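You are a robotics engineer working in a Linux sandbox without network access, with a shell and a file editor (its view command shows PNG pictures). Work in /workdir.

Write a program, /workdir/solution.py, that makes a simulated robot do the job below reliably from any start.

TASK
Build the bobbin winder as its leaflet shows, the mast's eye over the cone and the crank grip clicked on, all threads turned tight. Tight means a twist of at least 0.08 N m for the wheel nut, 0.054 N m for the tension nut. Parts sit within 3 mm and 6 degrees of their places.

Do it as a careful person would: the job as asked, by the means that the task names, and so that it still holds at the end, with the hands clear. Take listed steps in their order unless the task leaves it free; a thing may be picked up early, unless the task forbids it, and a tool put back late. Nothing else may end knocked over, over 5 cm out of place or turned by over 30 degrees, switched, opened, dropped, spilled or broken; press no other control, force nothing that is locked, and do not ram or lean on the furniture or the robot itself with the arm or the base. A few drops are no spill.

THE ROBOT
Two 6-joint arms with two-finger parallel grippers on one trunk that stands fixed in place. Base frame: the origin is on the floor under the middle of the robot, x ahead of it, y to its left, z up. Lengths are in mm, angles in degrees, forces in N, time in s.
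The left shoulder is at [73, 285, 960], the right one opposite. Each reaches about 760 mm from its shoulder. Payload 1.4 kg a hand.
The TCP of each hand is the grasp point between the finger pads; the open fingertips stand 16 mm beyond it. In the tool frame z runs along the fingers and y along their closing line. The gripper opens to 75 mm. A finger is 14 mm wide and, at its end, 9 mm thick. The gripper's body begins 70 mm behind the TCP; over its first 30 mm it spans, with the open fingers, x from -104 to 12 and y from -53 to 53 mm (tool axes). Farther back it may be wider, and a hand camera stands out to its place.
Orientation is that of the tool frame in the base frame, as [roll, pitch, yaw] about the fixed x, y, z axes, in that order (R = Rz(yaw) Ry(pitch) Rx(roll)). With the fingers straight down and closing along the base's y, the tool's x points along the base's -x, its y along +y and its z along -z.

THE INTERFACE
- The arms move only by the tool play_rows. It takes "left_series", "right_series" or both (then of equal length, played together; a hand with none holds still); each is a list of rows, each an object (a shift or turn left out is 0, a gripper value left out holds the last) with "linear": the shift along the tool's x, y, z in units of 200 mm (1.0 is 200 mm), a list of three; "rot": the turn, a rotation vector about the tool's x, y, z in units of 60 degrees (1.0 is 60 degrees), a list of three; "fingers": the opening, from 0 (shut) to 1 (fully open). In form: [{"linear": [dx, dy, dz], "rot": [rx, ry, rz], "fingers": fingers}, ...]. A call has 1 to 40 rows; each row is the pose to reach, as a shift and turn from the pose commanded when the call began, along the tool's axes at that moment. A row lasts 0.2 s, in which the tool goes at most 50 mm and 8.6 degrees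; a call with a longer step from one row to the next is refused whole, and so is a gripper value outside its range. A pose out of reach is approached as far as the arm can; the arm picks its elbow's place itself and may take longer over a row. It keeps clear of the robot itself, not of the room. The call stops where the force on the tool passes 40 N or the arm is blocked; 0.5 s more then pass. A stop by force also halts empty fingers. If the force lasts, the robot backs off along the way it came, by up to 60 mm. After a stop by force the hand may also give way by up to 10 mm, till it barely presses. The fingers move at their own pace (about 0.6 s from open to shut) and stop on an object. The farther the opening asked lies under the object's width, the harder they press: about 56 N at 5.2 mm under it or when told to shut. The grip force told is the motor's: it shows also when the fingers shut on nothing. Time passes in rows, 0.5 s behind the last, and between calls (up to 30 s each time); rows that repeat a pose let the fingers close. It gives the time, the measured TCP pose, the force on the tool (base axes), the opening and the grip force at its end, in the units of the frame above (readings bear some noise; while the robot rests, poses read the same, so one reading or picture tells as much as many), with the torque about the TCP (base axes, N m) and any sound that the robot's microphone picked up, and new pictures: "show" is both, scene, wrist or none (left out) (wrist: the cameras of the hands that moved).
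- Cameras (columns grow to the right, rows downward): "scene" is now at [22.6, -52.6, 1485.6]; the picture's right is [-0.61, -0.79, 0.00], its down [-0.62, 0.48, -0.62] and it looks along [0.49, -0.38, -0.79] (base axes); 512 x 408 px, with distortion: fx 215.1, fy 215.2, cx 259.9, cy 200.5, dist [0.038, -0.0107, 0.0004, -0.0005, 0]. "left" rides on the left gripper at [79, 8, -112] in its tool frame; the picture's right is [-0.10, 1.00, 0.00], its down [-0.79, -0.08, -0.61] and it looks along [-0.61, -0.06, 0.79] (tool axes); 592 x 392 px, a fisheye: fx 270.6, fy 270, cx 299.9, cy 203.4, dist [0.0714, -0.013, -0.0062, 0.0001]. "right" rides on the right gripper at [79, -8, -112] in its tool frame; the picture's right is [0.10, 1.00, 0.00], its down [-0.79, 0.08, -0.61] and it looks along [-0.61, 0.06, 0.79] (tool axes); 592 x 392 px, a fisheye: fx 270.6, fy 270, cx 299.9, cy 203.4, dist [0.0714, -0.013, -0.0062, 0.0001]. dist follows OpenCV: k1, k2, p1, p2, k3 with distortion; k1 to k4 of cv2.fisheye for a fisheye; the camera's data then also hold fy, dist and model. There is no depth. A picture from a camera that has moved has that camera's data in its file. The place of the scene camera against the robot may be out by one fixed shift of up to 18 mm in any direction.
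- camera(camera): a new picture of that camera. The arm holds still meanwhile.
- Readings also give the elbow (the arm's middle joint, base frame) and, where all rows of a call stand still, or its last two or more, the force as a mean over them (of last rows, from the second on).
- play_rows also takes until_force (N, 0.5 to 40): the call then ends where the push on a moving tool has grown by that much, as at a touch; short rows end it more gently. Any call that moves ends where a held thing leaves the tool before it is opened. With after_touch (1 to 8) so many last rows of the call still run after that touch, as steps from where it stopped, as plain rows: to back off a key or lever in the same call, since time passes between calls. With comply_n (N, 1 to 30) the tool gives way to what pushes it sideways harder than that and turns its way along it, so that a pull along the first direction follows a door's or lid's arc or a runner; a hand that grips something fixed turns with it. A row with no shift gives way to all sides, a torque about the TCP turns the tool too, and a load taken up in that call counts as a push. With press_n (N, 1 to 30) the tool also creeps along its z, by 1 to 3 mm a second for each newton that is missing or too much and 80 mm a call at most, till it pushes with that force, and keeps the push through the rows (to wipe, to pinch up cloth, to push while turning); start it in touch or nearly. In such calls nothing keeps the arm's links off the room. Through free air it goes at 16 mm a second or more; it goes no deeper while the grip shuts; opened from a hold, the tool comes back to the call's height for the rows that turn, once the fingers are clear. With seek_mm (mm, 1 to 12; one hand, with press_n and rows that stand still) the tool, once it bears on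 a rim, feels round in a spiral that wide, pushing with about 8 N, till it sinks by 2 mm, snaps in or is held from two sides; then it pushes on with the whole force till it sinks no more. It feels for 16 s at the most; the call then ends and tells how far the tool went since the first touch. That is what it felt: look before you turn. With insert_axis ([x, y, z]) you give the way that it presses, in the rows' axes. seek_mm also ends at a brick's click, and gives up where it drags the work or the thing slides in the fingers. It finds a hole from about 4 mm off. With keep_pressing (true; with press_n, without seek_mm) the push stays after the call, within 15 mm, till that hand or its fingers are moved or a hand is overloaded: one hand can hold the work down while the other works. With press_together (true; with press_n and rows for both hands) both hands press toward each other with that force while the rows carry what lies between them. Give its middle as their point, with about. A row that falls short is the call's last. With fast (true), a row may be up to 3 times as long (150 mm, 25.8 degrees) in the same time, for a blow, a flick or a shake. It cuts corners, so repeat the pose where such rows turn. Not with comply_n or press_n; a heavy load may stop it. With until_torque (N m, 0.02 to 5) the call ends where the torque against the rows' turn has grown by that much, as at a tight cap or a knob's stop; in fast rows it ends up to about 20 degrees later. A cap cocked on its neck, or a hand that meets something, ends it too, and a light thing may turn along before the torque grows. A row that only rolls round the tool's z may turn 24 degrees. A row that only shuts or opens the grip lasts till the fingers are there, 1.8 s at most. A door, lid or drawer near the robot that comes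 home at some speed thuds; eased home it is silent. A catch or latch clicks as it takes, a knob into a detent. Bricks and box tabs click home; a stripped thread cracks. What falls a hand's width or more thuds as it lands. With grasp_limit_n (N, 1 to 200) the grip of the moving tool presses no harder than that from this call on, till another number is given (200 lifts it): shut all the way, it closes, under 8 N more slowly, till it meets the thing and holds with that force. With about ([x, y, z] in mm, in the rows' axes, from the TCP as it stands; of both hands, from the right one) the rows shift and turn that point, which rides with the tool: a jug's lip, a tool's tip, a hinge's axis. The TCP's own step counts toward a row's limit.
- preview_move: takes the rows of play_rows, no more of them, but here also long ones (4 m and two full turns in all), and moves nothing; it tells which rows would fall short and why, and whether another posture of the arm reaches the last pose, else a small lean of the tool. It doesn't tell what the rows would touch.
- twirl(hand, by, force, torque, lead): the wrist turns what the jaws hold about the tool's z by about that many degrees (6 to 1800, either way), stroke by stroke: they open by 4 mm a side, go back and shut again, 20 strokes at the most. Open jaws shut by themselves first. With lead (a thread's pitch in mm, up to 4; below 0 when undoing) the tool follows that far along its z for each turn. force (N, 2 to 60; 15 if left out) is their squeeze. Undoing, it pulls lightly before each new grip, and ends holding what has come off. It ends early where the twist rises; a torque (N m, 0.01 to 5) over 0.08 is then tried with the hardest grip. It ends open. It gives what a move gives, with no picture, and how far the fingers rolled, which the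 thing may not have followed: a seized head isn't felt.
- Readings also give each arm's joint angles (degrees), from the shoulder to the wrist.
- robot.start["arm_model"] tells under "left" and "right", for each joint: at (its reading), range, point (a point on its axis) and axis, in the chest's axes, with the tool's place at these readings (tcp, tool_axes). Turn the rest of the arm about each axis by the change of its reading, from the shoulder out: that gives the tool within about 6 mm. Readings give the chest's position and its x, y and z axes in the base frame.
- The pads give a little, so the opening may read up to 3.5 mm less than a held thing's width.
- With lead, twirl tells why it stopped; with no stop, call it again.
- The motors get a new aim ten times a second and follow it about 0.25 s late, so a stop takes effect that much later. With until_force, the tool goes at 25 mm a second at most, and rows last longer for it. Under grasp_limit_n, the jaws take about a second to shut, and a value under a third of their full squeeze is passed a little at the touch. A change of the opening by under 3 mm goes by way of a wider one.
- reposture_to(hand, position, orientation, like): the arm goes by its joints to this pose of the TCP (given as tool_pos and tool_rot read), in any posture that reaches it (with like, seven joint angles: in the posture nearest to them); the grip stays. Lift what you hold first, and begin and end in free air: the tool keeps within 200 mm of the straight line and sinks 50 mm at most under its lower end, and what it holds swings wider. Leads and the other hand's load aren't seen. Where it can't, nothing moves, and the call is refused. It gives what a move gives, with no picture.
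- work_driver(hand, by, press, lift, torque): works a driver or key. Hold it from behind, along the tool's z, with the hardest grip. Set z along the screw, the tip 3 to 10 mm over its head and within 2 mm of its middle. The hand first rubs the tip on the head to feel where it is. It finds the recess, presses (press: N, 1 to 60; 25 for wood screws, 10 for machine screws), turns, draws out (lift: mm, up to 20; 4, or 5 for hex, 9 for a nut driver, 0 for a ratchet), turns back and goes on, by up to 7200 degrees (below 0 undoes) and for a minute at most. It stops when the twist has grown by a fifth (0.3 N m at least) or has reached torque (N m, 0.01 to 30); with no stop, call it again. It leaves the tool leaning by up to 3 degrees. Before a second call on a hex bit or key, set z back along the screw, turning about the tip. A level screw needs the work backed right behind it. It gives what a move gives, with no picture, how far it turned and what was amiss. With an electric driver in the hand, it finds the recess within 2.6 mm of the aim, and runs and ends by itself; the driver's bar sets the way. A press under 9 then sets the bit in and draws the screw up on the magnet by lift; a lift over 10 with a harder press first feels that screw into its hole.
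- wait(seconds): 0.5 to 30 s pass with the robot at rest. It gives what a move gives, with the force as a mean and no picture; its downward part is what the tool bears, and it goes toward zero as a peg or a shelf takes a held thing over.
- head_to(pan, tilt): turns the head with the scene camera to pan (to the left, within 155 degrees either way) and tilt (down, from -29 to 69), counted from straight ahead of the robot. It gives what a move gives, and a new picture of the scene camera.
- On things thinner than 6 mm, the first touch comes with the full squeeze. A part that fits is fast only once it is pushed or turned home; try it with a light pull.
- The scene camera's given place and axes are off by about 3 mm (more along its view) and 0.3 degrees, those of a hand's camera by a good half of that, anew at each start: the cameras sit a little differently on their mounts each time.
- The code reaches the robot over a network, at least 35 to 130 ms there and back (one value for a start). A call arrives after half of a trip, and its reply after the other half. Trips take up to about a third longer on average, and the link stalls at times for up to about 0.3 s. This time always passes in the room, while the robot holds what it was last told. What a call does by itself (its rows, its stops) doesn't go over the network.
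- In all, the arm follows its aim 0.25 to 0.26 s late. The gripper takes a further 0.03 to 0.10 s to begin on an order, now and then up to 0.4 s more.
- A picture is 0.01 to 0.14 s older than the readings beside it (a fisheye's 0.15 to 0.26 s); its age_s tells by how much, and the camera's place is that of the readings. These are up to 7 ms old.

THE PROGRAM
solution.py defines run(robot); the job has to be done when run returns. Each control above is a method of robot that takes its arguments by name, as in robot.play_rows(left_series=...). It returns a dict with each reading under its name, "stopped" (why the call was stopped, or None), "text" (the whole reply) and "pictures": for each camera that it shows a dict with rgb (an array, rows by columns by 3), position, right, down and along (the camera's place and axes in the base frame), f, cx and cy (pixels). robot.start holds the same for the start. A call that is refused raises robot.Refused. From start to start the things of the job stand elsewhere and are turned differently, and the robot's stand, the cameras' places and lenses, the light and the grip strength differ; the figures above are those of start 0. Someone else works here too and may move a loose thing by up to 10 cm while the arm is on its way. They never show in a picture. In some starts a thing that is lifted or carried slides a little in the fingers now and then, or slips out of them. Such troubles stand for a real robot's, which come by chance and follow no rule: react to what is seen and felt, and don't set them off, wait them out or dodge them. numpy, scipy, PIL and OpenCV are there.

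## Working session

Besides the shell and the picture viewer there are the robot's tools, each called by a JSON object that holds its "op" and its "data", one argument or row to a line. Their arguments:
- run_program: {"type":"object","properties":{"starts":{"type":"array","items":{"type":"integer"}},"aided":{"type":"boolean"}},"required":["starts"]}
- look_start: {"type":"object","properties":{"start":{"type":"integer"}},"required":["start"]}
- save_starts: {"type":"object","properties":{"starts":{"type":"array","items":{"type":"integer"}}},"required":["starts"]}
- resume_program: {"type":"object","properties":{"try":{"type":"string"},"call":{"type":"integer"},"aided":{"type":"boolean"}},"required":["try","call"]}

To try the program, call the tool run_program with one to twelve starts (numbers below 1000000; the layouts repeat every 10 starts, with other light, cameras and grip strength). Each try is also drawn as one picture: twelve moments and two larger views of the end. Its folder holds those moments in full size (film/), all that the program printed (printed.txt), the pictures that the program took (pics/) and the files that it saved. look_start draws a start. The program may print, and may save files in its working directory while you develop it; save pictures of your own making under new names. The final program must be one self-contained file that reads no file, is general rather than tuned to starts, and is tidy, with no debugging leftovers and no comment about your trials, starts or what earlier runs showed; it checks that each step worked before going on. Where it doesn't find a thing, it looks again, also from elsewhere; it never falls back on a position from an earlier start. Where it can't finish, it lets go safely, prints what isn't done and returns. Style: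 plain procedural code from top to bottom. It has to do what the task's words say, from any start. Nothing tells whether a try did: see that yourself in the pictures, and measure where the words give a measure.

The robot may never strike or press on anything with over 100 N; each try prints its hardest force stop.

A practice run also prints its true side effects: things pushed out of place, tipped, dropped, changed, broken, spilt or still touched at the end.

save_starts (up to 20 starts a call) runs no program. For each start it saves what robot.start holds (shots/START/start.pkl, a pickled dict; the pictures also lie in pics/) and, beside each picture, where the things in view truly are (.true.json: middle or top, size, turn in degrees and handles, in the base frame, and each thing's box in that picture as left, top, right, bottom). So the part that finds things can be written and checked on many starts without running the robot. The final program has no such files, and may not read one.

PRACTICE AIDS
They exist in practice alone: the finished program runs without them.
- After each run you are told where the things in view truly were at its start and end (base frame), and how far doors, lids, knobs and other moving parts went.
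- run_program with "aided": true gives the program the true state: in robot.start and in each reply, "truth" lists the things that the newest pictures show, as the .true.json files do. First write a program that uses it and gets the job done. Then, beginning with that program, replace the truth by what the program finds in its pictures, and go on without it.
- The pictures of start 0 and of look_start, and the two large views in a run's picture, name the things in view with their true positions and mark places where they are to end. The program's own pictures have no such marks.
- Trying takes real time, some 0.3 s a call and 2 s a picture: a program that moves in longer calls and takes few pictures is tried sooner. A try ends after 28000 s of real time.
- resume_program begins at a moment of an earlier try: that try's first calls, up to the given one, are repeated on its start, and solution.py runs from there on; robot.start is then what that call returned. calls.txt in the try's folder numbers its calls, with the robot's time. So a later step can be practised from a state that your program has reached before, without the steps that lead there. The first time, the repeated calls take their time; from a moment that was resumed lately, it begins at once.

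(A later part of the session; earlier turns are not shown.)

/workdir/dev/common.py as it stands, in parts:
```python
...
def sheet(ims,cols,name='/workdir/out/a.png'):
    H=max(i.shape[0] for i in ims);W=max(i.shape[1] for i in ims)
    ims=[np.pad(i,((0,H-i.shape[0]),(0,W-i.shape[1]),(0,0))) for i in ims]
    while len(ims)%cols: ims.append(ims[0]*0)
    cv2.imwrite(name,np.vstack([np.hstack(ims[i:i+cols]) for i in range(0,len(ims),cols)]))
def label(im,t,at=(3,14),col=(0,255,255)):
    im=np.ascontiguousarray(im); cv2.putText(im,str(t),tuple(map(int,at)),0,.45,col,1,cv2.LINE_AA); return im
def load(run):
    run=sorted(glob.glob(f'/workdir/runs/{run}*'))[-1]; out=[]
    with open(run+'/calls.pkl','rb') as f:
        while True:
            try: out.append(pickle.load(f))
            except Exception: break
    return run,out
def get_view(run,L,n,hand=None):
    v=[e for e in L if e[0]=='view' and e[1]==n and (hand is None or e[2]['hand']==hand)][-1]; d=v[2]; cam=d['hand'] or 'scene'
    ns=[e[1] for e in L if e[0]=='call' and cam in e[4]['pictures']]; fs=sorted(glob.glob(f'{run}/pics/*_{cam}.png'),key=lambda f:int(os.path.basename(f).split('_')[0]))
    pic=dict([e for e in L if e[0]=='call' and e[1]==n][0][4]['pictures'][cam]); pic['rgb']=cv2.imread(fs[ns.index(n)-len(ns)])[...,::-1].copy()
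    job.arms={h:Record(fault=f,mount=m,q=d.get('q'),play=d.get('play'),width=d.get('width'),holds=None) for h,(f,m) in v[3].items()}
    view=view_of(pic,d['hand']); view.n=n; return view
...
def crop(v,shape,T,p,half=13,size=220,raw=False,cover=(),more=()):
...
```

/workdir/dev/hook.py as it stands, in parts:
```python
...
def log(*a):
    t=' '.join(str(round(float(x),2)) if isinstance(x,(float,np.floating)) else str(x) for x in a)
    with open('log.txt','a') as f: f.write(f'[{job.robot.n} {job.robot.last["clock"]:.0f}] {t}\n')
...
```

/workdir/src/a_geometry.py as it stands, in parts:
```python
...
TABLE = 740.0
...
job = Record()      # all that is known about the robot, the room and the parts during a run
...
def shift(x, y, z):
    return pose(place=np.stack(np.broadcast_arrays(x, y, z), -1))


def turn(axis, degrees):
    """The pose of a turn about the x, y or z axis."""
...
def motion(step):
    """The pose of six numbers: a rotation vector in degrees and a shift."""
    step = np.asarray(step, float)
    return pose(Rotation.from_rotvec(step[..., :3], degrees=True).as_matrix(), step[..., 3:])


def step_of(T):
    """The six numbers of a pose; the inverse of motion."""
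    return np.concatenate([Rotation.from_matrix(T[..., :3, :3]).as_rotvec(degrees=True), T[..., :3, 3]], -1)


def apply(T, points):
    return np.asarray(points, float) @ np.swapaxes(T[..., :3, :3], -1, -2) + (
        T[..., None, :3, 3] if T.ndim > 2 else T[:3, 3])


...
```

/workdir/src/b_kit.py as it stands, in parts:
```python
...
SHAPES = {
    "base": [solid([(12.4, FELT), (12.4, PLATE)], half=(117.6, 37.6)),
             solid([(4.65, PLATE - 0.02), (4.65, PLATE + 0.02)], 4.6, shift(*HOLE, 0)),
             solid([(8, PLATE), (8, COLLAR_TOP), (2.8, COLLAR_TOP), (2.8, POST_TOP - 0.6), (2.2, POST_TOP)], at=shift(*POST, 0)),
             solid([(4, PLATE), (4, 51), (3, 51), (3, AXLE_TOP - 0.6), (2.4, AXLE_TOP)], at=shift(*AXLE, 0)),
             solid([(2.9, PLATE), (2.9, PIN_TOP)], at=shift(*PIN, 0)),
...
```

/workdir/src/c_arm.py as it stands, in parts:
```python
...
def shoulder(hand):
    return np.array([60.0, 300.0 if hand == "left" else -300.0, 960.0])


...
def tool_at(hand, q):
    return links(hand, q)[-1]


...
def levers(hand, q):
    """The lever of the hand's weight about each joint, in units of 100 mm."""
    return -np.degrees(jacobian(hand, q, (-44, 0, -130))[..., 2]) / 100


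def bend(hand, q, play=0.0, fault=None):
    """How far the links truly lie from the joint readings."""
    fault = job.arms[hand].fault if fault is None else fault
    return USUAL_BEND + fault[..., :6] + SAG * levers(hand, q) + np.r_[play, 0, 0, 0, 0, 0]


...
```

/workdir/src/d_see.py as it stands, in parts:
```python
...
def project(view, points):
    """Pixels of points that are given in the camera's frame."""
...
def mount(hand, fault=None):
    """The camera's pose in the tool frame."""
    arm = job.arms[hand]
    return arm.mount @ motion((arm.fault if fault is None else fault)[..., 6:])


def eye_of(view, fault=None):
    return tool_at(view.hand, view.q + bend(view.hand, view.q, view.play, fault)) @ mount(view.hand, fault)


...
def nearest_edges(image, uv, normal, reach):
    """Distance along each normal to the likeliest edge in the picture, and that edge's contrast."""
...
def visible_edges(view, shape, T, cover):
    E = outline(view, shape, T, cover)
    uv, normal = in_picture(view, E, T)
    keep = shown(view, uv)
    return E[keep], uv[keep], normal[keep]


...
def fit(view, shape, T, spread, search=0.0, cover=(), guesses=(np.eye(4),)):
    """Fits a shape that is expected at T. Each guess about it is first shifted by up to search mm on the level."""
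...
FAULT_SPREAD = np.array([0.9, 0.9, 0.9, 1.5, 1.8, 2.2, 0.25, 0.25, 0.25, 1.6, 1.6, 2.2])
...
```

```bash
cd /workdir && cat $(ls -d runs/*_start23 | tail -1)/log.txt | sed 's/np.float64//g' | cut -c1-190
```

```text
[31 81] left [ 0.48  0.33 -0.1   2.22  0.31 -1.12 -0.13  0.17  0.22 -0.85 -0.14 -0.46] 6 6
[31 81] right [ 0.98 -0.28 -0.06  0.56 -0.95  1.71 -0.09 -0.04 -0.13 -0.17  0.77 -0.04] 6 6
[31 81] base off [ 0.    0.    0.3  -3.2  -1.82  0.  ]
[31 81] CHECKPOINT survey
[31 81] washer namespace(cost=(4.796657113712143), hand='right', tilt=(10.0), take=(46.13469748241865), put=(7.259543066386641))
[38 92] width 20.2 57.7
[40 96]   hover miss [-0.7 -0.2 21.4] true [ -1.   -3.   24.5   0.  -92. ] lean 1.4 slip [ 0.5 -0.2  0.5] F [-0.3  0.6 -0.4]
[43 100]   near miss [-0.4  0.9  4.1] true [  0.   -2.    7.5   0.  -92. ] lean 1.1 slip [ 0.4 -0.1  0.4] F [ 0.5 -0.3 -0.7]
[45 102]   near miss [-0.7 -0.   3.8] true [ -1.   -3.    6.5   0.  -92. ] lean 0.6 slip [ 0.3 -0.1  0.3] F [0.2 0.2 0.2]
[47 104]   down miss [-0.3  1.5 -9.2] true [  0.   -1.   -6.5   0.  -92. ] lean 1.3 slip [0.5 0.2 0.5] F [-0.1  0.5  0.7]
[47 104] inserted True
[49 106]   low miss [0.3 2.3 4.4] true [  1.    0.    7.5   0.  -92. ] lean 1.2 slip [0.5 0.2 0.5] F [ 0.2 -0.2  0.2]
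[53 111] after 0.58 [52.24  0.12 19.85] [ 52.    0.   20.5   0.  -92. ]
[53 111] CHECKPOINT washer
[53 111] wheel namespace(cost=(0.0), hand='right', tilt=(0.0), take=(-2.3490388851331288), put=(7.311213175713331))
[65 126] width 24.9 58.0
[67 129]   hover miss [ 1.9 -0.5 19.9] true [  2.  -1.  20.   0. -88.] lean 0.5 slip [0.6 0.  0.6] F [-0.6  0.1 -1.1]
[70 133]   near miss [-0.  -0.3  0.9] true [ -1.  -1.   1.   0. -88.] lean 0.3 slip [0.6 0.  0.6] F [-1.9 -0.3 -1.2]
[72 135]   down miss [-0.2 -0.3 -8. ] true [  0.  -1.  -8.   0. -88.] lean 0.4 slip [0.6 0.  0.5] F [ 0.1 -1.2 -0.6]
[72 135] inserted True
[74 138]   low miss [-0.3  0.3 -0.5] true [  0.   0.   0.   0. -88.] lean 0.4 slip [0.6 0.  0.5] F [ 0.6 -0.7  1.2]
[78 142] after 0.69 [51.85  0.21 24.78] [ 52.   0.  25.   0. -88.]
[78 142] CHECKPOINT wheel
[78 142] disc namespace(cost=(0.3561918068077521), hand='right', tilt=(0.0), take=(38.68992669857754), put=(18.185959158017177))
[85 153] width 24.9 58.2
[87 155]   hover miss [-0.5  1.  21.9] true [   0.     0.    24.3    2.  -101. ] lean 0.7 slip [ 0.2 -0.   0.1] F [-1.7  0.3 -1. ]
[89 158]   near miss [-0.1  0.1  2.7] true [   0.    -1.     4.3    2.  -101. ] lean 0.4 slip [ 0.3 -0.1  0.2] F [0.  0.2 0.5]
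[91 160]   down miss [-0.3  0.3 -6.6] true [   0.    -1.    -4.7    2.  -101. ] lean 0.3 slip [0.  0.1 0. ] F [-0.2  0.3 -0.1]
[91 160] inserted True
[93 162]   low miss [-0.3  1.2  0.5] true [   0.     0.     2.5    2.  -102. ] lean 0.3 slip [0.  0.1 0. ] F [ 0.1 -0.4 -0.1]
[97 166] after 0.61 [-24.82 -25.02  33.43] [ -25.   -25.    32.5    0.  -102. ]
[97 166] CHECKPOINT disc
[97 166] disc2 namespace(cost=(3.819605319097791), hand='right', tilt=(10.0), take=(29.812605301944146), put=(28.14336097253723))
[104 176] width 24.5 58.2
[106 178]   hover miss [ 0.1 -0.3 21.5] true [  0.   -1.   22.3   1.  -82. ] lean 0.5 slip [0.2 0.  0.2] F [-2.3 -0.3  0.5]
[109 182]   near miss [-0.   0.6  1.5] true [  0.    0.    2.3   1.  -83. ] lean 0.2 slip [0.1 0.  0.1] F [-0.8 -0.5  0.4]
[111 184]   down miss [ 0.4  1.7 -5.9] true [  0.    0.   -4.7   1.  -83. ] lean 0.5 slip [ 0.1 -0.8  0. ] F [-0.4  0.   0.8]
[111 184] inserted True
[113 186]   low miss [0.5 1.7 3.9] true [  0.    0.    4.5   1.  -83. ] lean 0.3 slip [ 0.1 -0.8  0. ] F [-0.3 -0.1  2.3]
[117 190] after 0.44 [-25.04 -25.    38.09] [ -25.   -25.    32.5    0.  -101. ]
[117 190] CHECKPOINT disc2
[117 190] spring namespace(cost=(10.46552177052854), hand='left', tilt=(35.0), take=(-90.98714732812134), put=(-49.4931188748795))
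[125 208] width 9.8 57.9
[127 210]   hover miss [ 0.9  0.2 21.9] true [  -4.    -4.    24.8    1.  -161. ] lean 0.5 slip [0.2 0.  0.3] F [-1.7  1.  -0.8]
[130 215]   near miss [0.3 1.5 4.2] true [  -4.    -3.     6.8    1.  -162. ] lean 0.3 slip [0.1 0.1 0.2] F [ 0.8 -0.3  0.7]
[133 218]   near miss [ 0.9 -1.2  4. ] true [  -3.    -5.     6.8    1.  -161. ] lean 0.0 slip [0.1 0.1 0.2] F [ 0.6 -0.2  1.3]
[136 222]   near miss [ 1.2 -1.1  2.1] true [  -4.    -5.     3.8    1.  -161. ] lean 0.3 slip [ 0.2 -0.   0.3] F [-0.3 -0.4  0. ]
[139 226]   near miss [-0.   0.2  2.1] true [  -5.    -4.     4.8    1.  -161. ] lean 0.3 slip [0.1 0.1 0.2] F [-0.9  0.3 -0.3]
[141 228]   down miss [ 0.9  0.8 -2.6] true [  -4.    -3.    -0.2    1.  -161. ] lean 0.5 slip [-0.  -0.  -0.1] F [ 0.7  0.7 -0.5]
[144 232]   near miss [ 0.4 -1.2  3. ] true [  -1.    -3.     3.8    1.  -161. ] lean 0.1 slip [0.1 0.2 0.1] F [ 0.1  0.  -0.1]
[147 236]   near miss [ 1.1 -1.1  6.9] true [   0.    -3.     7.8    1.  -161. ] lean 0.2 slip [0.1 0.2 0.2] F [-0.6 -0.1  1.2]
[150 240]   near miss [ 0.4 -1.3  2.7] true [   0.    -3.     2.8    1.  -161. ] lean 0.1 slip [0.1 0.2 0.1] F [-0.8  1.4  0. ]
[153 244]   near miss [-0.  -0.8 -0.3] true [  -1.    -3.    -0.2    1.  -161. ] lean 0.0 slip [0.1 0.2 0.2] F [ 1.6 -0.3  0.9]
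[156 248]   near miss [ 0.6 -0.1  1.7] true [   0.    -2.     2.8    1.  -161. ] lean 0.3 slip [0.1 0.2 0.1] F [ 0.9 -0.6 -0.7]
[158 250]   down miss [ 1.4  0.1 -3.1] true [   1.    -2.    -2.2    1.  -161. ] lean 0.8 slip [0.1 0.1 0.1] F [ 1.2  0.2 -0.1]
[161 254]   near miss [ 0.6 -1.   2.5] true [   4.     1.    -0.2    1.  -161. ] lean 0.1 slip [ 0.  -0.   0.1] F [-0.3  0.1  0.3]
[163 256]   near miss [ 0.5 -0.4  2.5] true [   4.     2.    -0.2    1.  -161. ] lean 0.1 slip [ 0.  -0.1  0.1] F [ 1.3 -1.4  0.5]
[165 258]   down miss [3.9 2.3 1.1] true [   7.     4.    -2.2    2.  -161. ] lean 1.1 slip [-0.  -0.  -0.1] F [ 2.2 -2.3 -0.9]
[168 262]   near miss [ 0.4 -1.7  1.1] true [   2.    -2.     0.8    0.  -161. ] lean 0.3 slip [-0.   0.1 -0.1] F [-0.7  0.4 -0.6]
[171 266]   near miss [ 0.9 -2.1  5.1] true [   2.    -2.     4.8    0.  -161. ] lean 0.3 slip [-0.  -0.4 -0. ] F [-1.1  0.4  0. ]
[174 270]   near miss [ 0.6 -0.4  1.9] true [   2.     0.     0.8    1.  -161. ] lean 0.2 slip [0.1 0.1 0.1] F [0.4 0.2 0.7]
[177 274]   near miss [ 1.1 -0.7  5. ] true [   2.     0.     4.8    1.  -161. ] lean 0.2 slip [0. 0. 0.] F [-0.5 -0.3  0. ]
[180 278]   near miss [2.8 0.6 7.1] true [   2.     1.     5.8    1.  -161. ] lean 0.4 slip [0.2 0.2 0.4] F [ 1.2 -0.5  1.1]
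[182 280]   down miss [ 5.8  4.  -2.4] true [   7.     4.    -3.2    2.  -161. ] lean 1.7 slip [0.  0.1 0. ] F [ 1.1 -0.9  0.4]
[185 284]   near miss [ 1.8 -0.6  6.2] true [   6.     2.     2.8    1.  -161. ] lean 0.3 slip [ 0.2 -0.   0.5] F [ 0.6 -0.2  0.2]
[188 288]   near miss [ 1.  -0.4  2.8] true [   5.     3.    -0.2    1.  -161. ] lean 0.3 slip [-0.1 -0.2 -0.2] F [-1.2  1.2  0.7]
[191 292]   near miss [ 1.8 -0.2  2.7] true [   6.     3.    -0.2    0.  -161. ] lean 0.4 slip [-0.1 -0.1 -0.2] F [ 1.5 -1.3  1.3]
[194 296]   near miss [-0.4 -1.2  2.9] true [   4.     2.    -0.2    0.  -161. ] lean 0.2 slip [-0.  -0.1 -0. ] F [ 1.7 -0.1  1. ]
[197 300]   near miss [ 0.8 -1.4  4.2] true [   5.     2.     1.8    0.  -160. ] lean 0.2 slip [-0.1 -0.2 -0.1] F [ 1.4 -0.1  0.1]
[199 302]   down miss [ 3.   0.8 -4.5] true [   8.     3.    -7.2    0.  -160. ] lean 0.3 slip [0.1 0.1 0.2] F [ 1.2 -1.5  0.8]
[202 306]   near miss [ 1.1 -2.3  3.3] true [   4.     0.    -0.2    1.  -161. ] lean 0.5 slip [ 0.1 -0.2  0.2] F [-2.8  2.  -0.3]
[205 310]   near miss [-1.7  0.   2.8] true [   3.     3.    -0.2    0.  -160. ] lean 0.3 slip [-0.  -0.1 -0. ] F [ 0.3 -0.9  1.9]
[208 314]   near miss [ 0.5 -0.6  2.9] true [   5.     2.    -0.2    1.  -160. ] lean 0.2 slip [-0.1 -0.2 -0.1] F [ 1.  -0.9 -0.2]
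[211 318]   near miss [ 1.8 -0.5  3.1] true [   6.     2.    -0.2    0.  -160. ] lean 0.2 slip [0.1 0.  0.1] F [ 1.4 -0.4  2.1]
[214 321]   near miss [ 1.  -1.   2.7] true [   6.     2.    -0.2    0.  -160. ] lean 0.2 slip [-0.1 -0.1 -0.2] F [ 1.  -1.4  2.3]
[216 323]   down miss [ 3.   0.7 -7.3] true [   7.     3.   -10.2    0.  -160. ] lean 0.6 slip [-0.1 -0.1 -0.1] F [ 1.3 -1.2  1. ]
[216 323] inserted False
[218 325]   low miss [3.2 1.  2.3] true [   7.    3.    0.    0. -161.] lean 0.4 slip [-0.1 -0.1 -0.1] F [1.  0.7 0.2]
[222 329] after 0.4 [-24.87 -25.14  41.86] [ -17.  -22.   42.    0. -161.]
[222 329] CHECKPOINT spring
[222 329] spindle namespace(cost=(15.540275615122846), hand='right', tilt=(0.0), take=(23.05667668111952), put=(-80.43939167802384))
[234 352] width 16.5 58.0
[236 358]   hover miss [-2.6 -0.4 20.4] true [-2.2 -1.  24.5  1.  -6. ] lean 0.2 slip [-0.6 -0.1 -0.4] F [-0.7  0.2 -1.4]
[238 360]   near miss [-0.   0.1  2.7] true [-0.2  0.   6.5  1.  -6. ] lean 0.8 slip [-0.3 -0.  -0.2] F [ 0.8 -0.3 -1.9]
[240 362]   down miss [ 0.4  0.  -5.4] true [ 0.8 -1.  -2.5  1.  -6. ] lean 0.5 slip [-0.4  0.1 -0.3] F [0.8 0.1 0. ]
[240 362] inserted True
[242 364]   low miss [-0.  -0.2 -1. ] true [ 0.8 -1.   2.5  1.  -6. ] lean 0.4 slip [-0.4  0.1 -0.3] F [ 0.4  0.3 -0.6]
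[246 368] after 0.65 [108.12   0.25  19.95] [108.    0.   20.5   0.   -6. ]
[246 368] CHECKPOINT spindle
[246 368] END cpu 50.28
```

```bash
cd /workdir && cat > dev/bias.py <<'E'
exec(open('/workdir/dev/common.py').read())
run,L=load(sys.argv[1]); C={e[1]:e[4] for e in L if e[0]=='call'}
st,truth=pickle.load(open(sorted(glob.glob(run+'/ckpt_*'),key=lambda f:int(f.split('_')[-1][:-4]))[0],'rb')); B=st['base'].T; ims=[]
for e in L:
    if e[0]=='fit' and e[2]!='base' and e[3][2,3]<755:
        v=get_view(run,L,e[1]); v.T=e[7]; sh=SHAPES[e[2]] if isinstance(e[2],str) else e[2]
        b=fit(v,SHAPES['base'],B,(1,1,1,5,5,5),6); foot=e[4][:3,3]
        f=fit(v,sh,e[4],(.3,.3,.3,6,6,6))
        # height of the part's assumed foot in the frame of the fitted base
        print(e[1],v.hand,'foot',foot.round(1),'score %.2f'%e[5],'free dz %.1f'%(f.T[2,3]-foot[2]),'| base %.2f %d'%(b.score,b.count),'d',step_of(inv(B)@b.T).round(1),'table dz here %.1f'%(foot[2]-TABLE-apply(inv(b.T),foot)[2]))
        ims.append(label(crop(v,sh,e[4],(0,0,sh[0].z[-1]/2),max(sh[0].r.max(),sh[0].z[-1]/2)*1.6,260),e[1]))
sheet(ims,6)
E
python dev/bias.py 011
```

```text
33 right foot [335.4 -10.7 753.1] score 0.58 free dz 4.1 | base 0.83 274 d [-0.3  0.6 -0.1 -0.3 -2.  -0.9] table dz here 1.8
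36 right foot [337.  -11.1 753.1] score 0.51 free dz 2.9 | base 0.80 182 d [-0.3  0.6 -0.2  1.7 -1.5 -0.8] table dz here 2.0
55 right foot [ 342.3 -313.5  740.2] score 0.77 free dz 0.4 | base 0.86 111 d [ 0.3 -0.4 -0.1  1.9 -0.1 -0.4] table dz here -0.4
59 right foot [ 342.3 -312.8  740.4] score 0.68 free dz 0.4 | base 0.88 106 d [ 0.2 -0.3 -0.   0.6  0.2 -0.4] table dz here -0.2
61 right foot [ 341.3 -312.4  740.2] score 0.67 free dz 0.2 | base 0.91 106 d [-0.1 -0.2 -0.2  0.5  0.  -1.1] table dz here -0.6
63 right foot [ 341.8 -313.   740.4] score 0.65 free dz 0.3 | base 0.93 103 d [ 0.1 -0.3  0.   0.3  0.2 -0.7] table dz here -0.4
80 right foot [344.9 -70.8 753.1] score 0.51 free dz 8.1 | base 0.69 369 d [-0.1  0.6  0.1 -0.3 -1.3 -0.5] table dz here 1.2
83 right foot [345.2 -70.2 753.1] score 0.44 free dz 8.5 | base 0.73 320 d [ 0.1  0.9  0.1 -0.1 -0.5 -0.9] table dz here 0.8
99 right foot [ 355.4 -130.   753.1] score 0.50 free dz 7.1 | base 0.69 312 d [ 0.2  0.6  0.3 -0.5 -0.5  0.3] table dz here 0.5
102 right foot [ 355.2 -130.2  753.1] score 0.47 free dz 7.2 | base 0.59 258 d [ 0.1  0.5  0.1  0.2 -1.2  0.1] table dz here 0.4
120 left foot [ 244.7 -244.2  740. ] score 0.55 free dz -2.0 | base 0.69 120 d [-0.4 -0.5 -0.   1.5  0.   1.5] table dz here 3.7
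123 left foot [ 244.1 -244.9  740. ] score 0.64 free dz 0.1 | base 0.50 93 d [-0.5  0.2 -0.1  1.  -0.7  0.5] table dz here 2.3
225 right foot [204.6 -16.2 740. ] score 0.66 free dz 2.7 | base 0.47 316 d [-0.2 -0.4 -0.   3.2 -0.1 -1.4] table dz here -1.7
229 right foot [203.  -16.3 740. ] score 0.25 free dz 0.6 | base 0.41 248 d [ 0.1  0.2  0.2 -1.   0.4 -1.5] table dz here -1.2
232 right foot [203.6 -15.6 740. ] score 0.27 free dz 0.5 | base 0.49 239 d [-0.3 -0.6 -0.1  4.6  0.1 -1. ] table dz here -1.5
```

View /workdir/out/a.png

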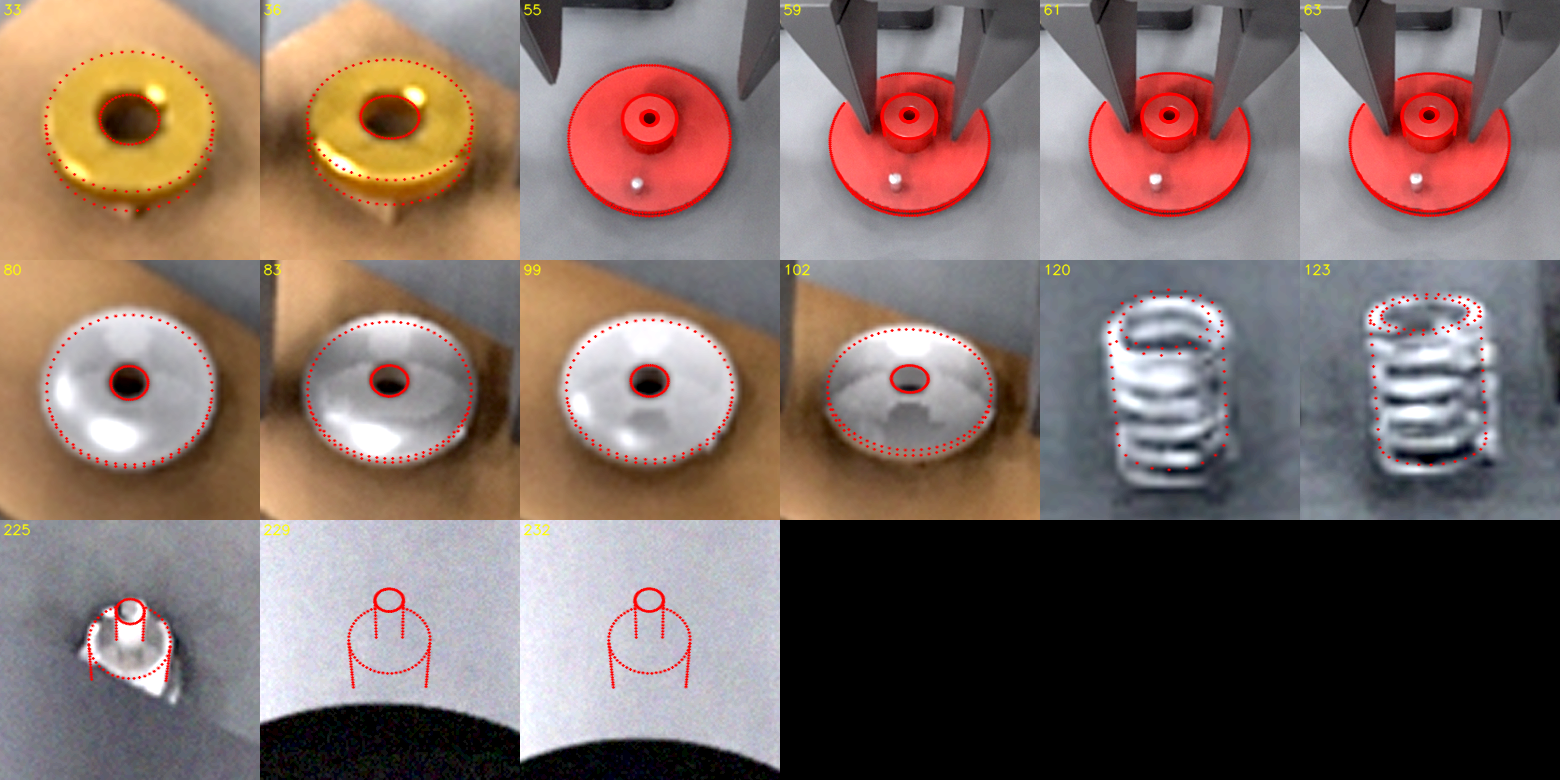

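```bash
cd /workdir && cat > dev/resid.py <<'E'
exec(open('/workdir/dev/common.py').read())
from scipy.optimize import least_squares
run,L=load(sys.argv[1]); 
st,truth=pickle.load(open(sorted(glob.glob(run+'/ckpt_*'),key=lambda f:int(f.split('_')[-1][:-4]))[-1],'rb')); B=st['base'].T
S=[]
for e in L:
    if e[0]=='view' and e[2]['hand']:
        n=e[1]; fs=[x for x in L if x[0]=='fit' and x[1]==n]
        if any(x[2]!='base' and x[3][2,3]>790 for x in fs) and n%4: continue
        v=get_view(run,L,n); bs=[x for x in fs if x[2]=='base']
        if bs: x=max(bs,key=lambda x:x[5]); v.T=x[7]; T=x[4]; cover=x[8]
        else: T=B; cover=()
        b=fit(v,SHAPES['base'],T,(3,3,3,9,9,9),0 if bs else 6,cover)
        if b.score>.55: S.append(Record(n=n,hand=v.hand,q=v.q,play=v.play,seen=inv(v.T)@b.T,info=b.info,score=b.score,count=b.count))
pickle.dump((S,st['arms'],B,[s for s in st['sightings'] if s.site is None]),open('out/resid.pkl','wb'))
job.arms=st['arms']
for s in S:
    eye=eye_of(s); true=B@inv(s.seen); d=step_of(inv(eye@inv(mount(s.hand)))@true@inv(mount(s.hand))); sd=np.sqrt(np.diag(inv(s.info)))
    print(s.n,s.hand[0],s.q.round(0),'base miss',step_of(inv(B)@eye@s.seen).round(1),'sd',sd.round(1),'tool miss',d.round(1))
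E
python dev/resid.py 011
```

```text
7 r [10. 25. 72. 74.  0.  0.] base miss [ 0.2 -0.1  0.   0.2  0.8 -0.3] sd [0.3 0.2 0.1 0.1 0.2 0.4] tool miss [-0.1  0.2  0.  -0.1 -0.  -0.5]
9 r [ 36.  31.  94.  52. -39. -83.] base miss [-0.2  1.1  0.1  0.2 -0.4 -0.4] sd [0.1 0.1 0.1 0.2 0.2 0.2] tool miss [ 0.5 -0.9 -0.3  2.1  2.  -0.3]
11 r [  7.  50.  48.  83.   1. -58.] base miss [ 0.3  0.1  0.1 -0.   0.4 -0. ] sd [0.2 0.2 0.1 0.1 0.2 0.3] tool miss [ 0.3  0.1  0.1 -0.2  0.7  0. ]
13 r [ 11.  16. 130.  -6.   1.  -3.] base miss [0.4 0.3 0.  0.2 0.2 0.8] sd [0.1 0.1 0.1 0.1 0.1 0.1] tool miss [ 0.2  0.5 -0.1 -0.2  0.6  0.7]
15 r [17. 54. 55. 71.  1. 53.] base miss [ 0.3  0.   0.2 -0.6  0.3  0. ] sd [0.2 0.1 0.1 0.2 0.1 0.3] tool miss [-0.2  0.1  0.2  0.5 -0.4  0.1]
17 r [-6. 35. 96. 38. 40. 71.] base miss [ 0.2 -0.3 -0.  -1.4 -0.3 -0.7] sd [0.1 0.1 0.  0.2 0.1 0.2] tool miss [-0.2 -0.3  0.2  1.1 -1.2 -1.3]
20 l [-49.  36.  68.  47.  -1.  -0.] base miss [ 0.2 -0.1 -0.1 -0.6  0.6  0.7] sd [0.2 0.2 0.1 0.4 0.4 0.5] tool miss [-0.   0.2 -0.1 -0.6 -1.1  0.5]
22 l [-35.  65.  32.  57. -35. -52.] base miss [ 0.3 -0.1  0.  -0.4  1.3 -2.8] sd [0.2 0.1 0.1 0.3 0.1 0.3] tool miss [ 0.3  0.1 -0.2 -2.6 -0.4 -1.8]
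24 l [-43.  64.  47.  34. -23. -29.] base miss [ 0.3 -0.2  0.1  0.1  0.3  0.4] sd [0.1 0.1 0.  0.2 0.1 0.1] tool miss [ 0.2  0.3 -0.1 -0.1  0.1  0.2]
26 l [-50.  55.  63.  20.  -0.   1.] base miss [-0.  -0.   0.2 -0.8 -0.2  1.3] sd [0.1 0.1 0.1 0.1 0.1 0.1] tool miss [ 0.1 -0.   0.2  0.3 -0.3  1.5]
28 l [-57.  63.  46.  35.  23.  31.] base miss [-0.4  0.1  0.2 -1.6 -0.5  0.5] sd [0.1 0.1 0.1 0.1 0.2 0.1] tool miss [ 0.1 -0.4  0.2  0.4 -1.3  0.9]
30 l [-74.  22.  86.  44.  31.  47.] base miss [-0.2 -0.5 -0.3  0.1  0.4  1.1] sd [0.3 0.2 0.2 0.3 0.8 0.5] tool miss [-0.6 -0.   0.1  1.2 -3.6  0.7]
33 r [45. 37. 94. 40.  1. -2.] base miss [-0.1  0.8 -0.  -0.5 -2.1 -1.1] sd [0.2 0.2 0.2 0.1 0.5 0.4] tool miss [ 0.6  0.5 -0.2 -1.2 -1.   2. ]
36 r [45. 42. 97. 32.  1. -2.] base miss [-0.2  0.8 -0.2  1.5 -1.8 -0.9] sd [0.2 0.2 0.3 0.2 0.7 0.4] tool miss [ 0.6  0.5 -0.3 -1.2  0.2  2.5]
40 r [ 6. 41. 82. 47.  1. -2.] base miss [-0.1 -0.1 -0.   0.   0.3 -0. ] sd [0.1 0.1 0.  0.1 0.1 0.1] tool miss [-0.1 -0.1 -0.   0.5 -0.  -0. ]
47 r [ 6. 44. 85. 42.  1. -2.] base miss [-0.1 -0.1  0.1  0.1 -0.   0. ] sd [0.1 0.1 0.  0.1 0.1 0.1] tool miss [-0.  -0.1  0.1  0.1  0.   0. ]
49 r [ 6. 47. 86. 38.  1. -2.] base miss [-0.  -0.1  0.1 -0.1 -0.   0.2] sd [0.1 0.  0.  0.  0.1 0.1] tool miss [-0.1 -0.1  0.1  0.1 -0.1  0.3]
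53 r [ 6. 43. 82. 47.  1. -2.] base miss [-0.  -0.2  0.   0.3  0.6  0.4] sd [0.1 0.1 0.  0.1 0.1 0.1] tool miss [-0.1 -0.   0.1  0.7  0.1  0.4]
55 r [ -3.  24. 116.  41.   1.  -2.] base miss [ 0.5 -0.7 -0.4  2.6 -1.7 -0.1] sd [0.7 0.9 0.9 0.7 1.7 2.1] tool miss [-0.7  0.6 -0.4 -3.2  0.8 -0. ]
59 r [ -4.  31. 119.  32.   1.  -1.] base miss [ 0.3 -0.5 -0.2  1.1 -1.4 -0.1] sd [0.4 0.6 0.8 1.8 2.2 1.8] tool miss [-0.5  0.3 -0.2 -2.   0.3  0.1]
61 r [ -4.  31. 118.  32.   1.  -2.] base miss [ 0.  -0.3 -0.4  1.  -1.5 -0.9] sd [0.4 0.6 0.8 1.8 2.2 1.8] tool miss [-0.3  0.  -0.4 -2.4 -0.2 -0.3]
63 r [ -4.  31. 119.  31.   1.  -2.] base miss [ 0.3 -0.5 -0.2  0.7 -1.2 -0.6] sd [0.4 0.6 0.8 2.3 2.6 1.9] tool miss [-0.4  0.3 -0.2 -1.7  0.1 -0.3]
72 r [ 6. 53. 65. 62.  1. -2.] base miss [-0.1 -0.2  0.1 -0.2  0.2 -0.2] sd [0.1 0.1 0.  0.1 0.1 0.1] tool miss [-0.2 -0.1  0.1  0.4 -0.4  0. ]
74 r [ 6. 55. 67. 58.  1. -2.] base miss [-0.2 -0.2  0.  -0.3  0.1  0.2] sd [0.1 0.1 0.  0.1 0.1 0.1] tool miss [-0.2 -0.2  0.   0.3 -0.5  0.3]
78 r [ 6. 52. 62. 67.  1. -2.] base miss [-0.1 -0.3  0.   0.2  0.1  0.3] sd [0.1 0.1 0.1 0.1 0.1 0.2] tool miss [-0.2 -0.1  0.   0.3 -0.2  0.6]
83 r [38. 45. 94. 43.  1. -2.] base miss [ 0.2  0.9  0.1  0.5 -0.9 -0.8] sd [0.1 0.2 0.1 0.1 0.5 0.3] tool miss [ 0.6  0.7  0.1 -1.8  0.2  0.8]
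93 r [17. 54. 71. 56.  1. -2.] base miss [-0.1  0.2  0.1 -0.2 -0.6  0.2] sd [0.1 0.  0.  0.1 0.1 0.1] tool miss [ 0.2 -0.1  0.1 -0.5 -0.2  0.3]
97 r [17. 50. 67. 63.  1. -2.] base miss [-0.2  0.1  0.   0.  -0.5  0.5] sd [0.1 0.1 0.  0.1 0.1 0.1] tool miss [ 0.1 -0.2  0.  -0.2  0.1  0.6]
99 r [ 29.  26. 111.  33.   1.  -2.] base miss [ 0.3  0.6  0.3 -0.1 -1.3  0.2] sd [0.2 0.1 0.1 0.1 0.3 0.2] tool miss [ 0.5  0.6  0.2 -2.2  0.2  0.7]
102 r [ 29.  33. 114.  24.   1.  -2.] base miss [ 0.2  0.6  0.1  0.6 -1.9  0.2] sd [0.2 0.1 0.2 0.2 0.5 0.3] tool miss [ 0.4  0.5 -0.  -2.2 -0.2  0.7]
113 r [17. 44. 87. 41.  3.  8.] base miss [ 0.   0.2 -0.1 -0.  -0.3  0. ] sd [0.1 0.1 0.  0.1 0.1 0.1] tool miss [ 0.2  0.1 -0.1 -0.3  0.1  0.2]
117 r [17. 40. 82. 49.  3.  8.] base miss [ 0.   0.3  0.1 -0.2  0.1  0.4] sd [0.1 0.1 0.1 0.1 0.1 0.1] tool miss [ 0.2  0.2  0.1 -0.1  0.3  0.6]
120 l [-69.  53.  70.  22. -13. -18.] base miss [-0.6 -1.1 -0.6  3.   1.2  1.2] sd [0.3 0.5 0.8 1.5 2.6 1.5] tool miss [-0.8  1.1 -0.2  1.8 -1.6  4.1]
136 l [-50.  64.  44.  34.  -1.   1.] base miss [ 0.  -0.1  0.  -0.4  0.3  0. ] sd [0.2 0.1 0.1 0.1 0.2 0.2] tool miss [ 0.   0.1  0.  -0.2 -0.5  0.1]
144 l [-50.  66.  40.  36.  -1.   1.] base miss [ 0.   0.   0.  -0.4  0.2 -0.1] sd [0.2 0.1 0.1 0.1 0.2 0.2] tool miss [ 0.   0.   0.  -0.2 -0.4  0. ]
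156 l [-50.  66.  41.  35.  -0.   1.] base miss [-0.1  0.   0.  -0.2  0.1  0.3] sd [0.2 0.1 0.1 0.1 0.2 0.2] tool miss [-0.1 -0.1  0.1  0.2 -0.3  0.3]
168 l [-50.  68.  38.  37.  -1.   1.] base miss [-0.1  0.  -0.  -0.2  0.1  0.1] sd [0.2 0.1 0.1 0.1 0.2 0.2] tool miss [-0.  -0.   0.   0.  -0.2  0.1]
180 l [-50.  68.  37.  38.  -1.   1.] base miss [ 0.2 -0.4 -0.2  0.7 -0.   0.2] sd [0.1 0.1 0.1 0.1 0.2 0.2] tool miss [-0.2  0.4 -0.1 -0.2  0.3  0.1]
188 l [-50.  70.  35.  38.  -1.   1.] base miss [-0.2  0.1  0.1 -0.  -0.4 -0.3] sd [0.1 0.1 0.1 0.1 0.1 0.2] tool miss [ 0.  -0.2  0.1 -0.1  0.2 -0.2]
208 l [-50.  70.  33.  39.  -0.   1.] base miss [-0.1  0.   0.1  0.   0.6 -0.1] sd [0.2 0.1 0.1 0.1 0.2 0.2] tool miss [ 0.  -0.1  0.1  0.4 -0.5 -0.3]
216 l [-50.  70.  36.  36.  -1.   1.] base miss [ 0.1  0.1 -0.   0.  -0.  -0.1] sd [0.1 0.1 0.1 0.1 0.1 0.2] tool miss [ 0.1 -0.  -0.1 -0.   0.2 -0.1]
218 l [-50.  71.  37.  34.  -1.   1.] base miss [-0.2  0.   0.   0.1 -0.3 -0.1] sd [0.1 0.1 0.1 0.1 0.1 0.1] tool miss [-0.1 -0.1  0.1 -0.   0.2  0. ]
222 l [-50.  71.  26.  45.  -1.   1.] base miss [ 0.2 -0.1 -0.1  1.6  0.7  0.3] sd [0.1 0.1 0.1 0.2 0.2 0.2] tool miss [-0.   0.2 -0.1  1.1  0.5 -0.5]
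236 r [ -7.  44.  80.  56.   1. -76.] base miss [-0.2 -0.4 -0.2  0.9  0.3 -0.6] sd [0.2 0.2 0.2 0.2 0.2 0.6] tool miss [-0.3  0.3 -0.2  0.4 -0.2  0.1]
238 r [ -7.  46.  81.  54.   1. -76.] base miss [-0.1 -0.3 -0.1  0.8  0.4 -0.6] sd [0.2 0.2 0.1 0.2 0.2 0.5] tool miss [-0.2  0.3 -0.1  0.4 -0.2  0.1]
240 r [ -7.  47.  82.  52.   1. -76.] base miss [-0.2 -0.4 -0.1  0.4  0.3 -1.5] sd [0.2 0.2 0.1 0.2 0.2 0.5] tool miss [-0.3  0.4 -0.1  0.  -0.3 -0.7]
242 r [ -7.  47.  83.  51.   1. -76.] base miss [-0.1 -0.4 -0.1  0.7  0.1 -1.2] sd [0.1 0.2 0.1 0.2 0.2 0.5] tool miss [-0.1  0.4 -0.1  0.3  0.  -0.4]
246 r [ -7.  43.  79.  58.   1. -76.] base miss [-0.1 -0.5 -0.2  0.7  0.2 -0.8] sd [0.2 0.2 0.2 0.2 0.2 0.7] tool miss [-0.2  0.4 -0.2 -0.1 -0.   0.1]
```

```bash
cd /workdir && cat > dev/resid2.py <<'E'
exec(open('/workdir/dev/common.py').read())
from scipy.optimize import least_squares
run,L=load(sys.argv[1]); S,arms,B,F=pickle.load(open('out/resid.pkl','rb'))
S=[s for s in S if s.hand=='right' and s.n not in (40,49,53,59,63,74,97,117,238,242)]
for s in S:
    s.view=get_view(run,L,s.n); s.lens=dict(s.view.lens); bs=[x for x in L if x[0]=='fit' and x[1]==s.n and x[2]=='base']; s.cover=bs[0][8] if bs else ()
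    s.T=s.view.T@s.seen; s.E,uv,nn=visible_edges(s.view,SHAPES['base'],s.T,s.cover); off,con=nearest_edges(s.view.rgb.astype(np.float32),uv,nn,2)
    s.w=np.sqrt(np.clip(con/.06,0,1)**2/(1+(off/.8)**2)**2*s.E[:,9]); s.uv=uv+off[:,None]*nn; s.nn=nn
job.arms=arms; h='right'
def solve(free):
    names=['f','fy','cx','cy','k1','tx','ty','s1','s2','s3','s4','s5']; sd=np.array([3,1,3,3,.02,2,2,.3,.3,.5,.8,.5])*[1 if n in free else 1e-4 for n in names]
    def res(x):
        fault=x[:12]; p=dict(zip(names,x[12:24])); site=B@motion(np.r_[0,0,x[24:27],0]); out=[x[:12]/FAULT_SPREAD,x[12:24]/sd,x[27:]/np.tile([.1,.1,.1,.4,.4,.4],len(S))]
        M=shift(*shoulder(h))@turn('x',p['tx'])@turn('y',p['ty'])@shift(*-shoulder(h))
        for i,s in enumerate(S):
            l=s.lens; s.view.lens={**l,'f':l['f']+p['f'],'fy':l['fy']+p['f']+p['fy'],'cx':l['cx']+p['cx'],'cy':l['cy']+p['cy'],'dist':l['dist']+[p['k1'],0,0,0]}
            q=s.q+bend(h,s.q,s.play,fault)+np.r_[0,x[19:24]]*levers(h,s.q)
            eye=M@tool_at(h,q)@motion(x[27+6*i:33+6*i])@mount(h,fault)
            out.append(s.w*np.sum((project(s.view,apply(inv(eye)@site,s.E[:,:3]))-s.uv)*s.nn,1)/.6)
        return np.concatenate(out)
    r=least_squares(res,np.r_[arms[h].fault,np.zeros(15+6*len(S))],max_nfev=6); x=r.x; d=x[27:].reshape(-1,6)
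    print(free,'cost %.0f'%(2*r.cost),'pose sd',d.std(0),{n:round(v,3) for n,v in zip(names,x[12:24]) if n in free},x[:12])
for free in ([],['f'],['f','fy','cx','cy','k1'],['tx','ty'],['s1','s2','s3','s4','s5'],['f','fy','cx','cy','k1','tx','ty','s1','s2','s3','s4','s5']): solve(free)
E
time python dev/resid2.py 011 | sed 's/np.float64//g'
```

```text
[] cost 1447 pose sd [0.18 0.19 0.09 0.27 0.37 0.39] {} [ 0.    0.   -0.25  0.4  -0.96  2.19 -0.06 -0.05 -0.07  0.05  1.18 -1.44]
['f'] cost 1416 pose sd [0.14 0.19 0.11 0.29 0.38 0.44] {'f': (-1.149)} [ 0.   -0.   -0.23  0.4  -0.97  2.19 -0.09 -0.04 -0.06  0.    1.08 -0.59]
['f', 'fy', 'cx', 'cy', 'k1'] cost 1370 pose sd [0.12 0.18 0.08 0.27 0.37 0.44] {'f': (-1.075), 'fy': (-0.147), 'cx': (0.016), 'cy': (-2.32), 'k1': (-0.0)} [-0.   -0.03 -0.18  0.39 -0.96  2.19  0.33 -0.03 -0.06  0.01  0.89 -0.43]
['tx', 'ty'] cost 1261 pose sd [0.08 0.11 0.07 0.34 0.39 0.34] {'tx': (0.003), 'ty': (-1.131)} [-0.    1.51 -0.77  0.42 -0.83  2.21 -0.04  0.02 -0.01 -0.12  1.66 -1.48]
['s1', 's2', 's3', 's4', 's5'] cost 1411 pose sd [0.17 0.15 0.09 0.35 0.43 0.38] {'s1': (-0.072), 's2': (0.112), 's3': (0.054), 's4': (-1.788), 's5': (-0.0)} [-0.    0.48 -0.65  0.26 -0.97  2.2   0.05 -0.05 -0.06 -0.08  1.71 -2.16]
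['f', 'fy', 'cx', 'cy', 'k1', 'tx', 'ty', 's1', 's2', 's3', 's4', 's5'] cost 1210 pose sd [0.06 0.08 0.08 0.2  0.35 0.3 ] {'f': (-0.669), 'fy': (-0.237), 'cx': (-0.229), 'cy': (-0.534), 'k1': (-0.0), 'tx': (0.009), 'ty': (-1.142), 's1': (-0.159), 's2': (0.196), 's3': (0.081), 's4': (-0.461), 's5': (-0.0)} [-0.    2.3  -1.36  0.4  -0.85  2.19  0.07 -0.01 -0.02 -0.33  1.79 -1.1 ]
real	5m27.503s
user	5m28.765s
sys	0m1.124s
```

```bash
cd /workdir && ls runs/006_start20 && cat dev/maps.py | head -20 && python - <<'E'
exec(open('/workdir/dev/common.py').read())
for k in range(10):
    Lg=pickle.load(open(f'runs/006_start2{k}/log.pkl','rb'))
    if k==0: print(type(Lg),len(Lg),type(Lg[0]),[ (a,type(b)) for a,b in (Lg[1].items() if isinstance(Lg[1],dict) else enumerate(Lg[1]))][:30])
E
```

```text
calls.txt
film
film.png
log.pkl
pics
printed.txt
solution.py
import sys; sys.path.insert(0,'dev')
from lib0 import *; from vis import *
ims=[]
for s in range(20,30):
    L=pickle.load(open(f'runs/006_start{s}/log.pkl','rb'))
    pic=[l for l in L if l['tag']=='scene'][0]['r']['pictures']['scene']
    sc=.56; X,Y=np.meshgrid(1000-np.arange(0,1000,1/sc),500-np.arange(0,1250,1/sc),indexing='ij')
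    uv=project(pic,apply(inv(campose(pic)),np.stack([X,Y,X*0+745],-1))); im=sample(pic['rgb'],uv)[...,::-1].copy()
    for y in(300,-300):
        for r in (490,620): cv2.circle(im,(int((500-y)*sc),int(940*sc)),int(r*sc),(0,255,0) if r<500 else (0,0,255),1)
    cv2.putText(im,str(s),(3,20),0,.7,(0,255,255),2); ims.append(im[40:-50,20:-40])
    for l in L:
        if l['r']['stopped']: print(s,l['h'],l['tag'],l['cmd'][0],eul(l['cmd'][1]),l['r'][l['h']+'_tool_pos'])
ims+=[ims[0]*0]*2
cv2.imwrite('out/a.png',np.vstack([np.hstack(ims[i:i+3]) for i in (0,3,6,9)]))
<class 'list'> 22 <class 'dict'> [('h', <class 'str'>), ('cmd', <class 'tuple'>), ('r', <class 'dict'>), ('tag', <class 'str'>)]
```

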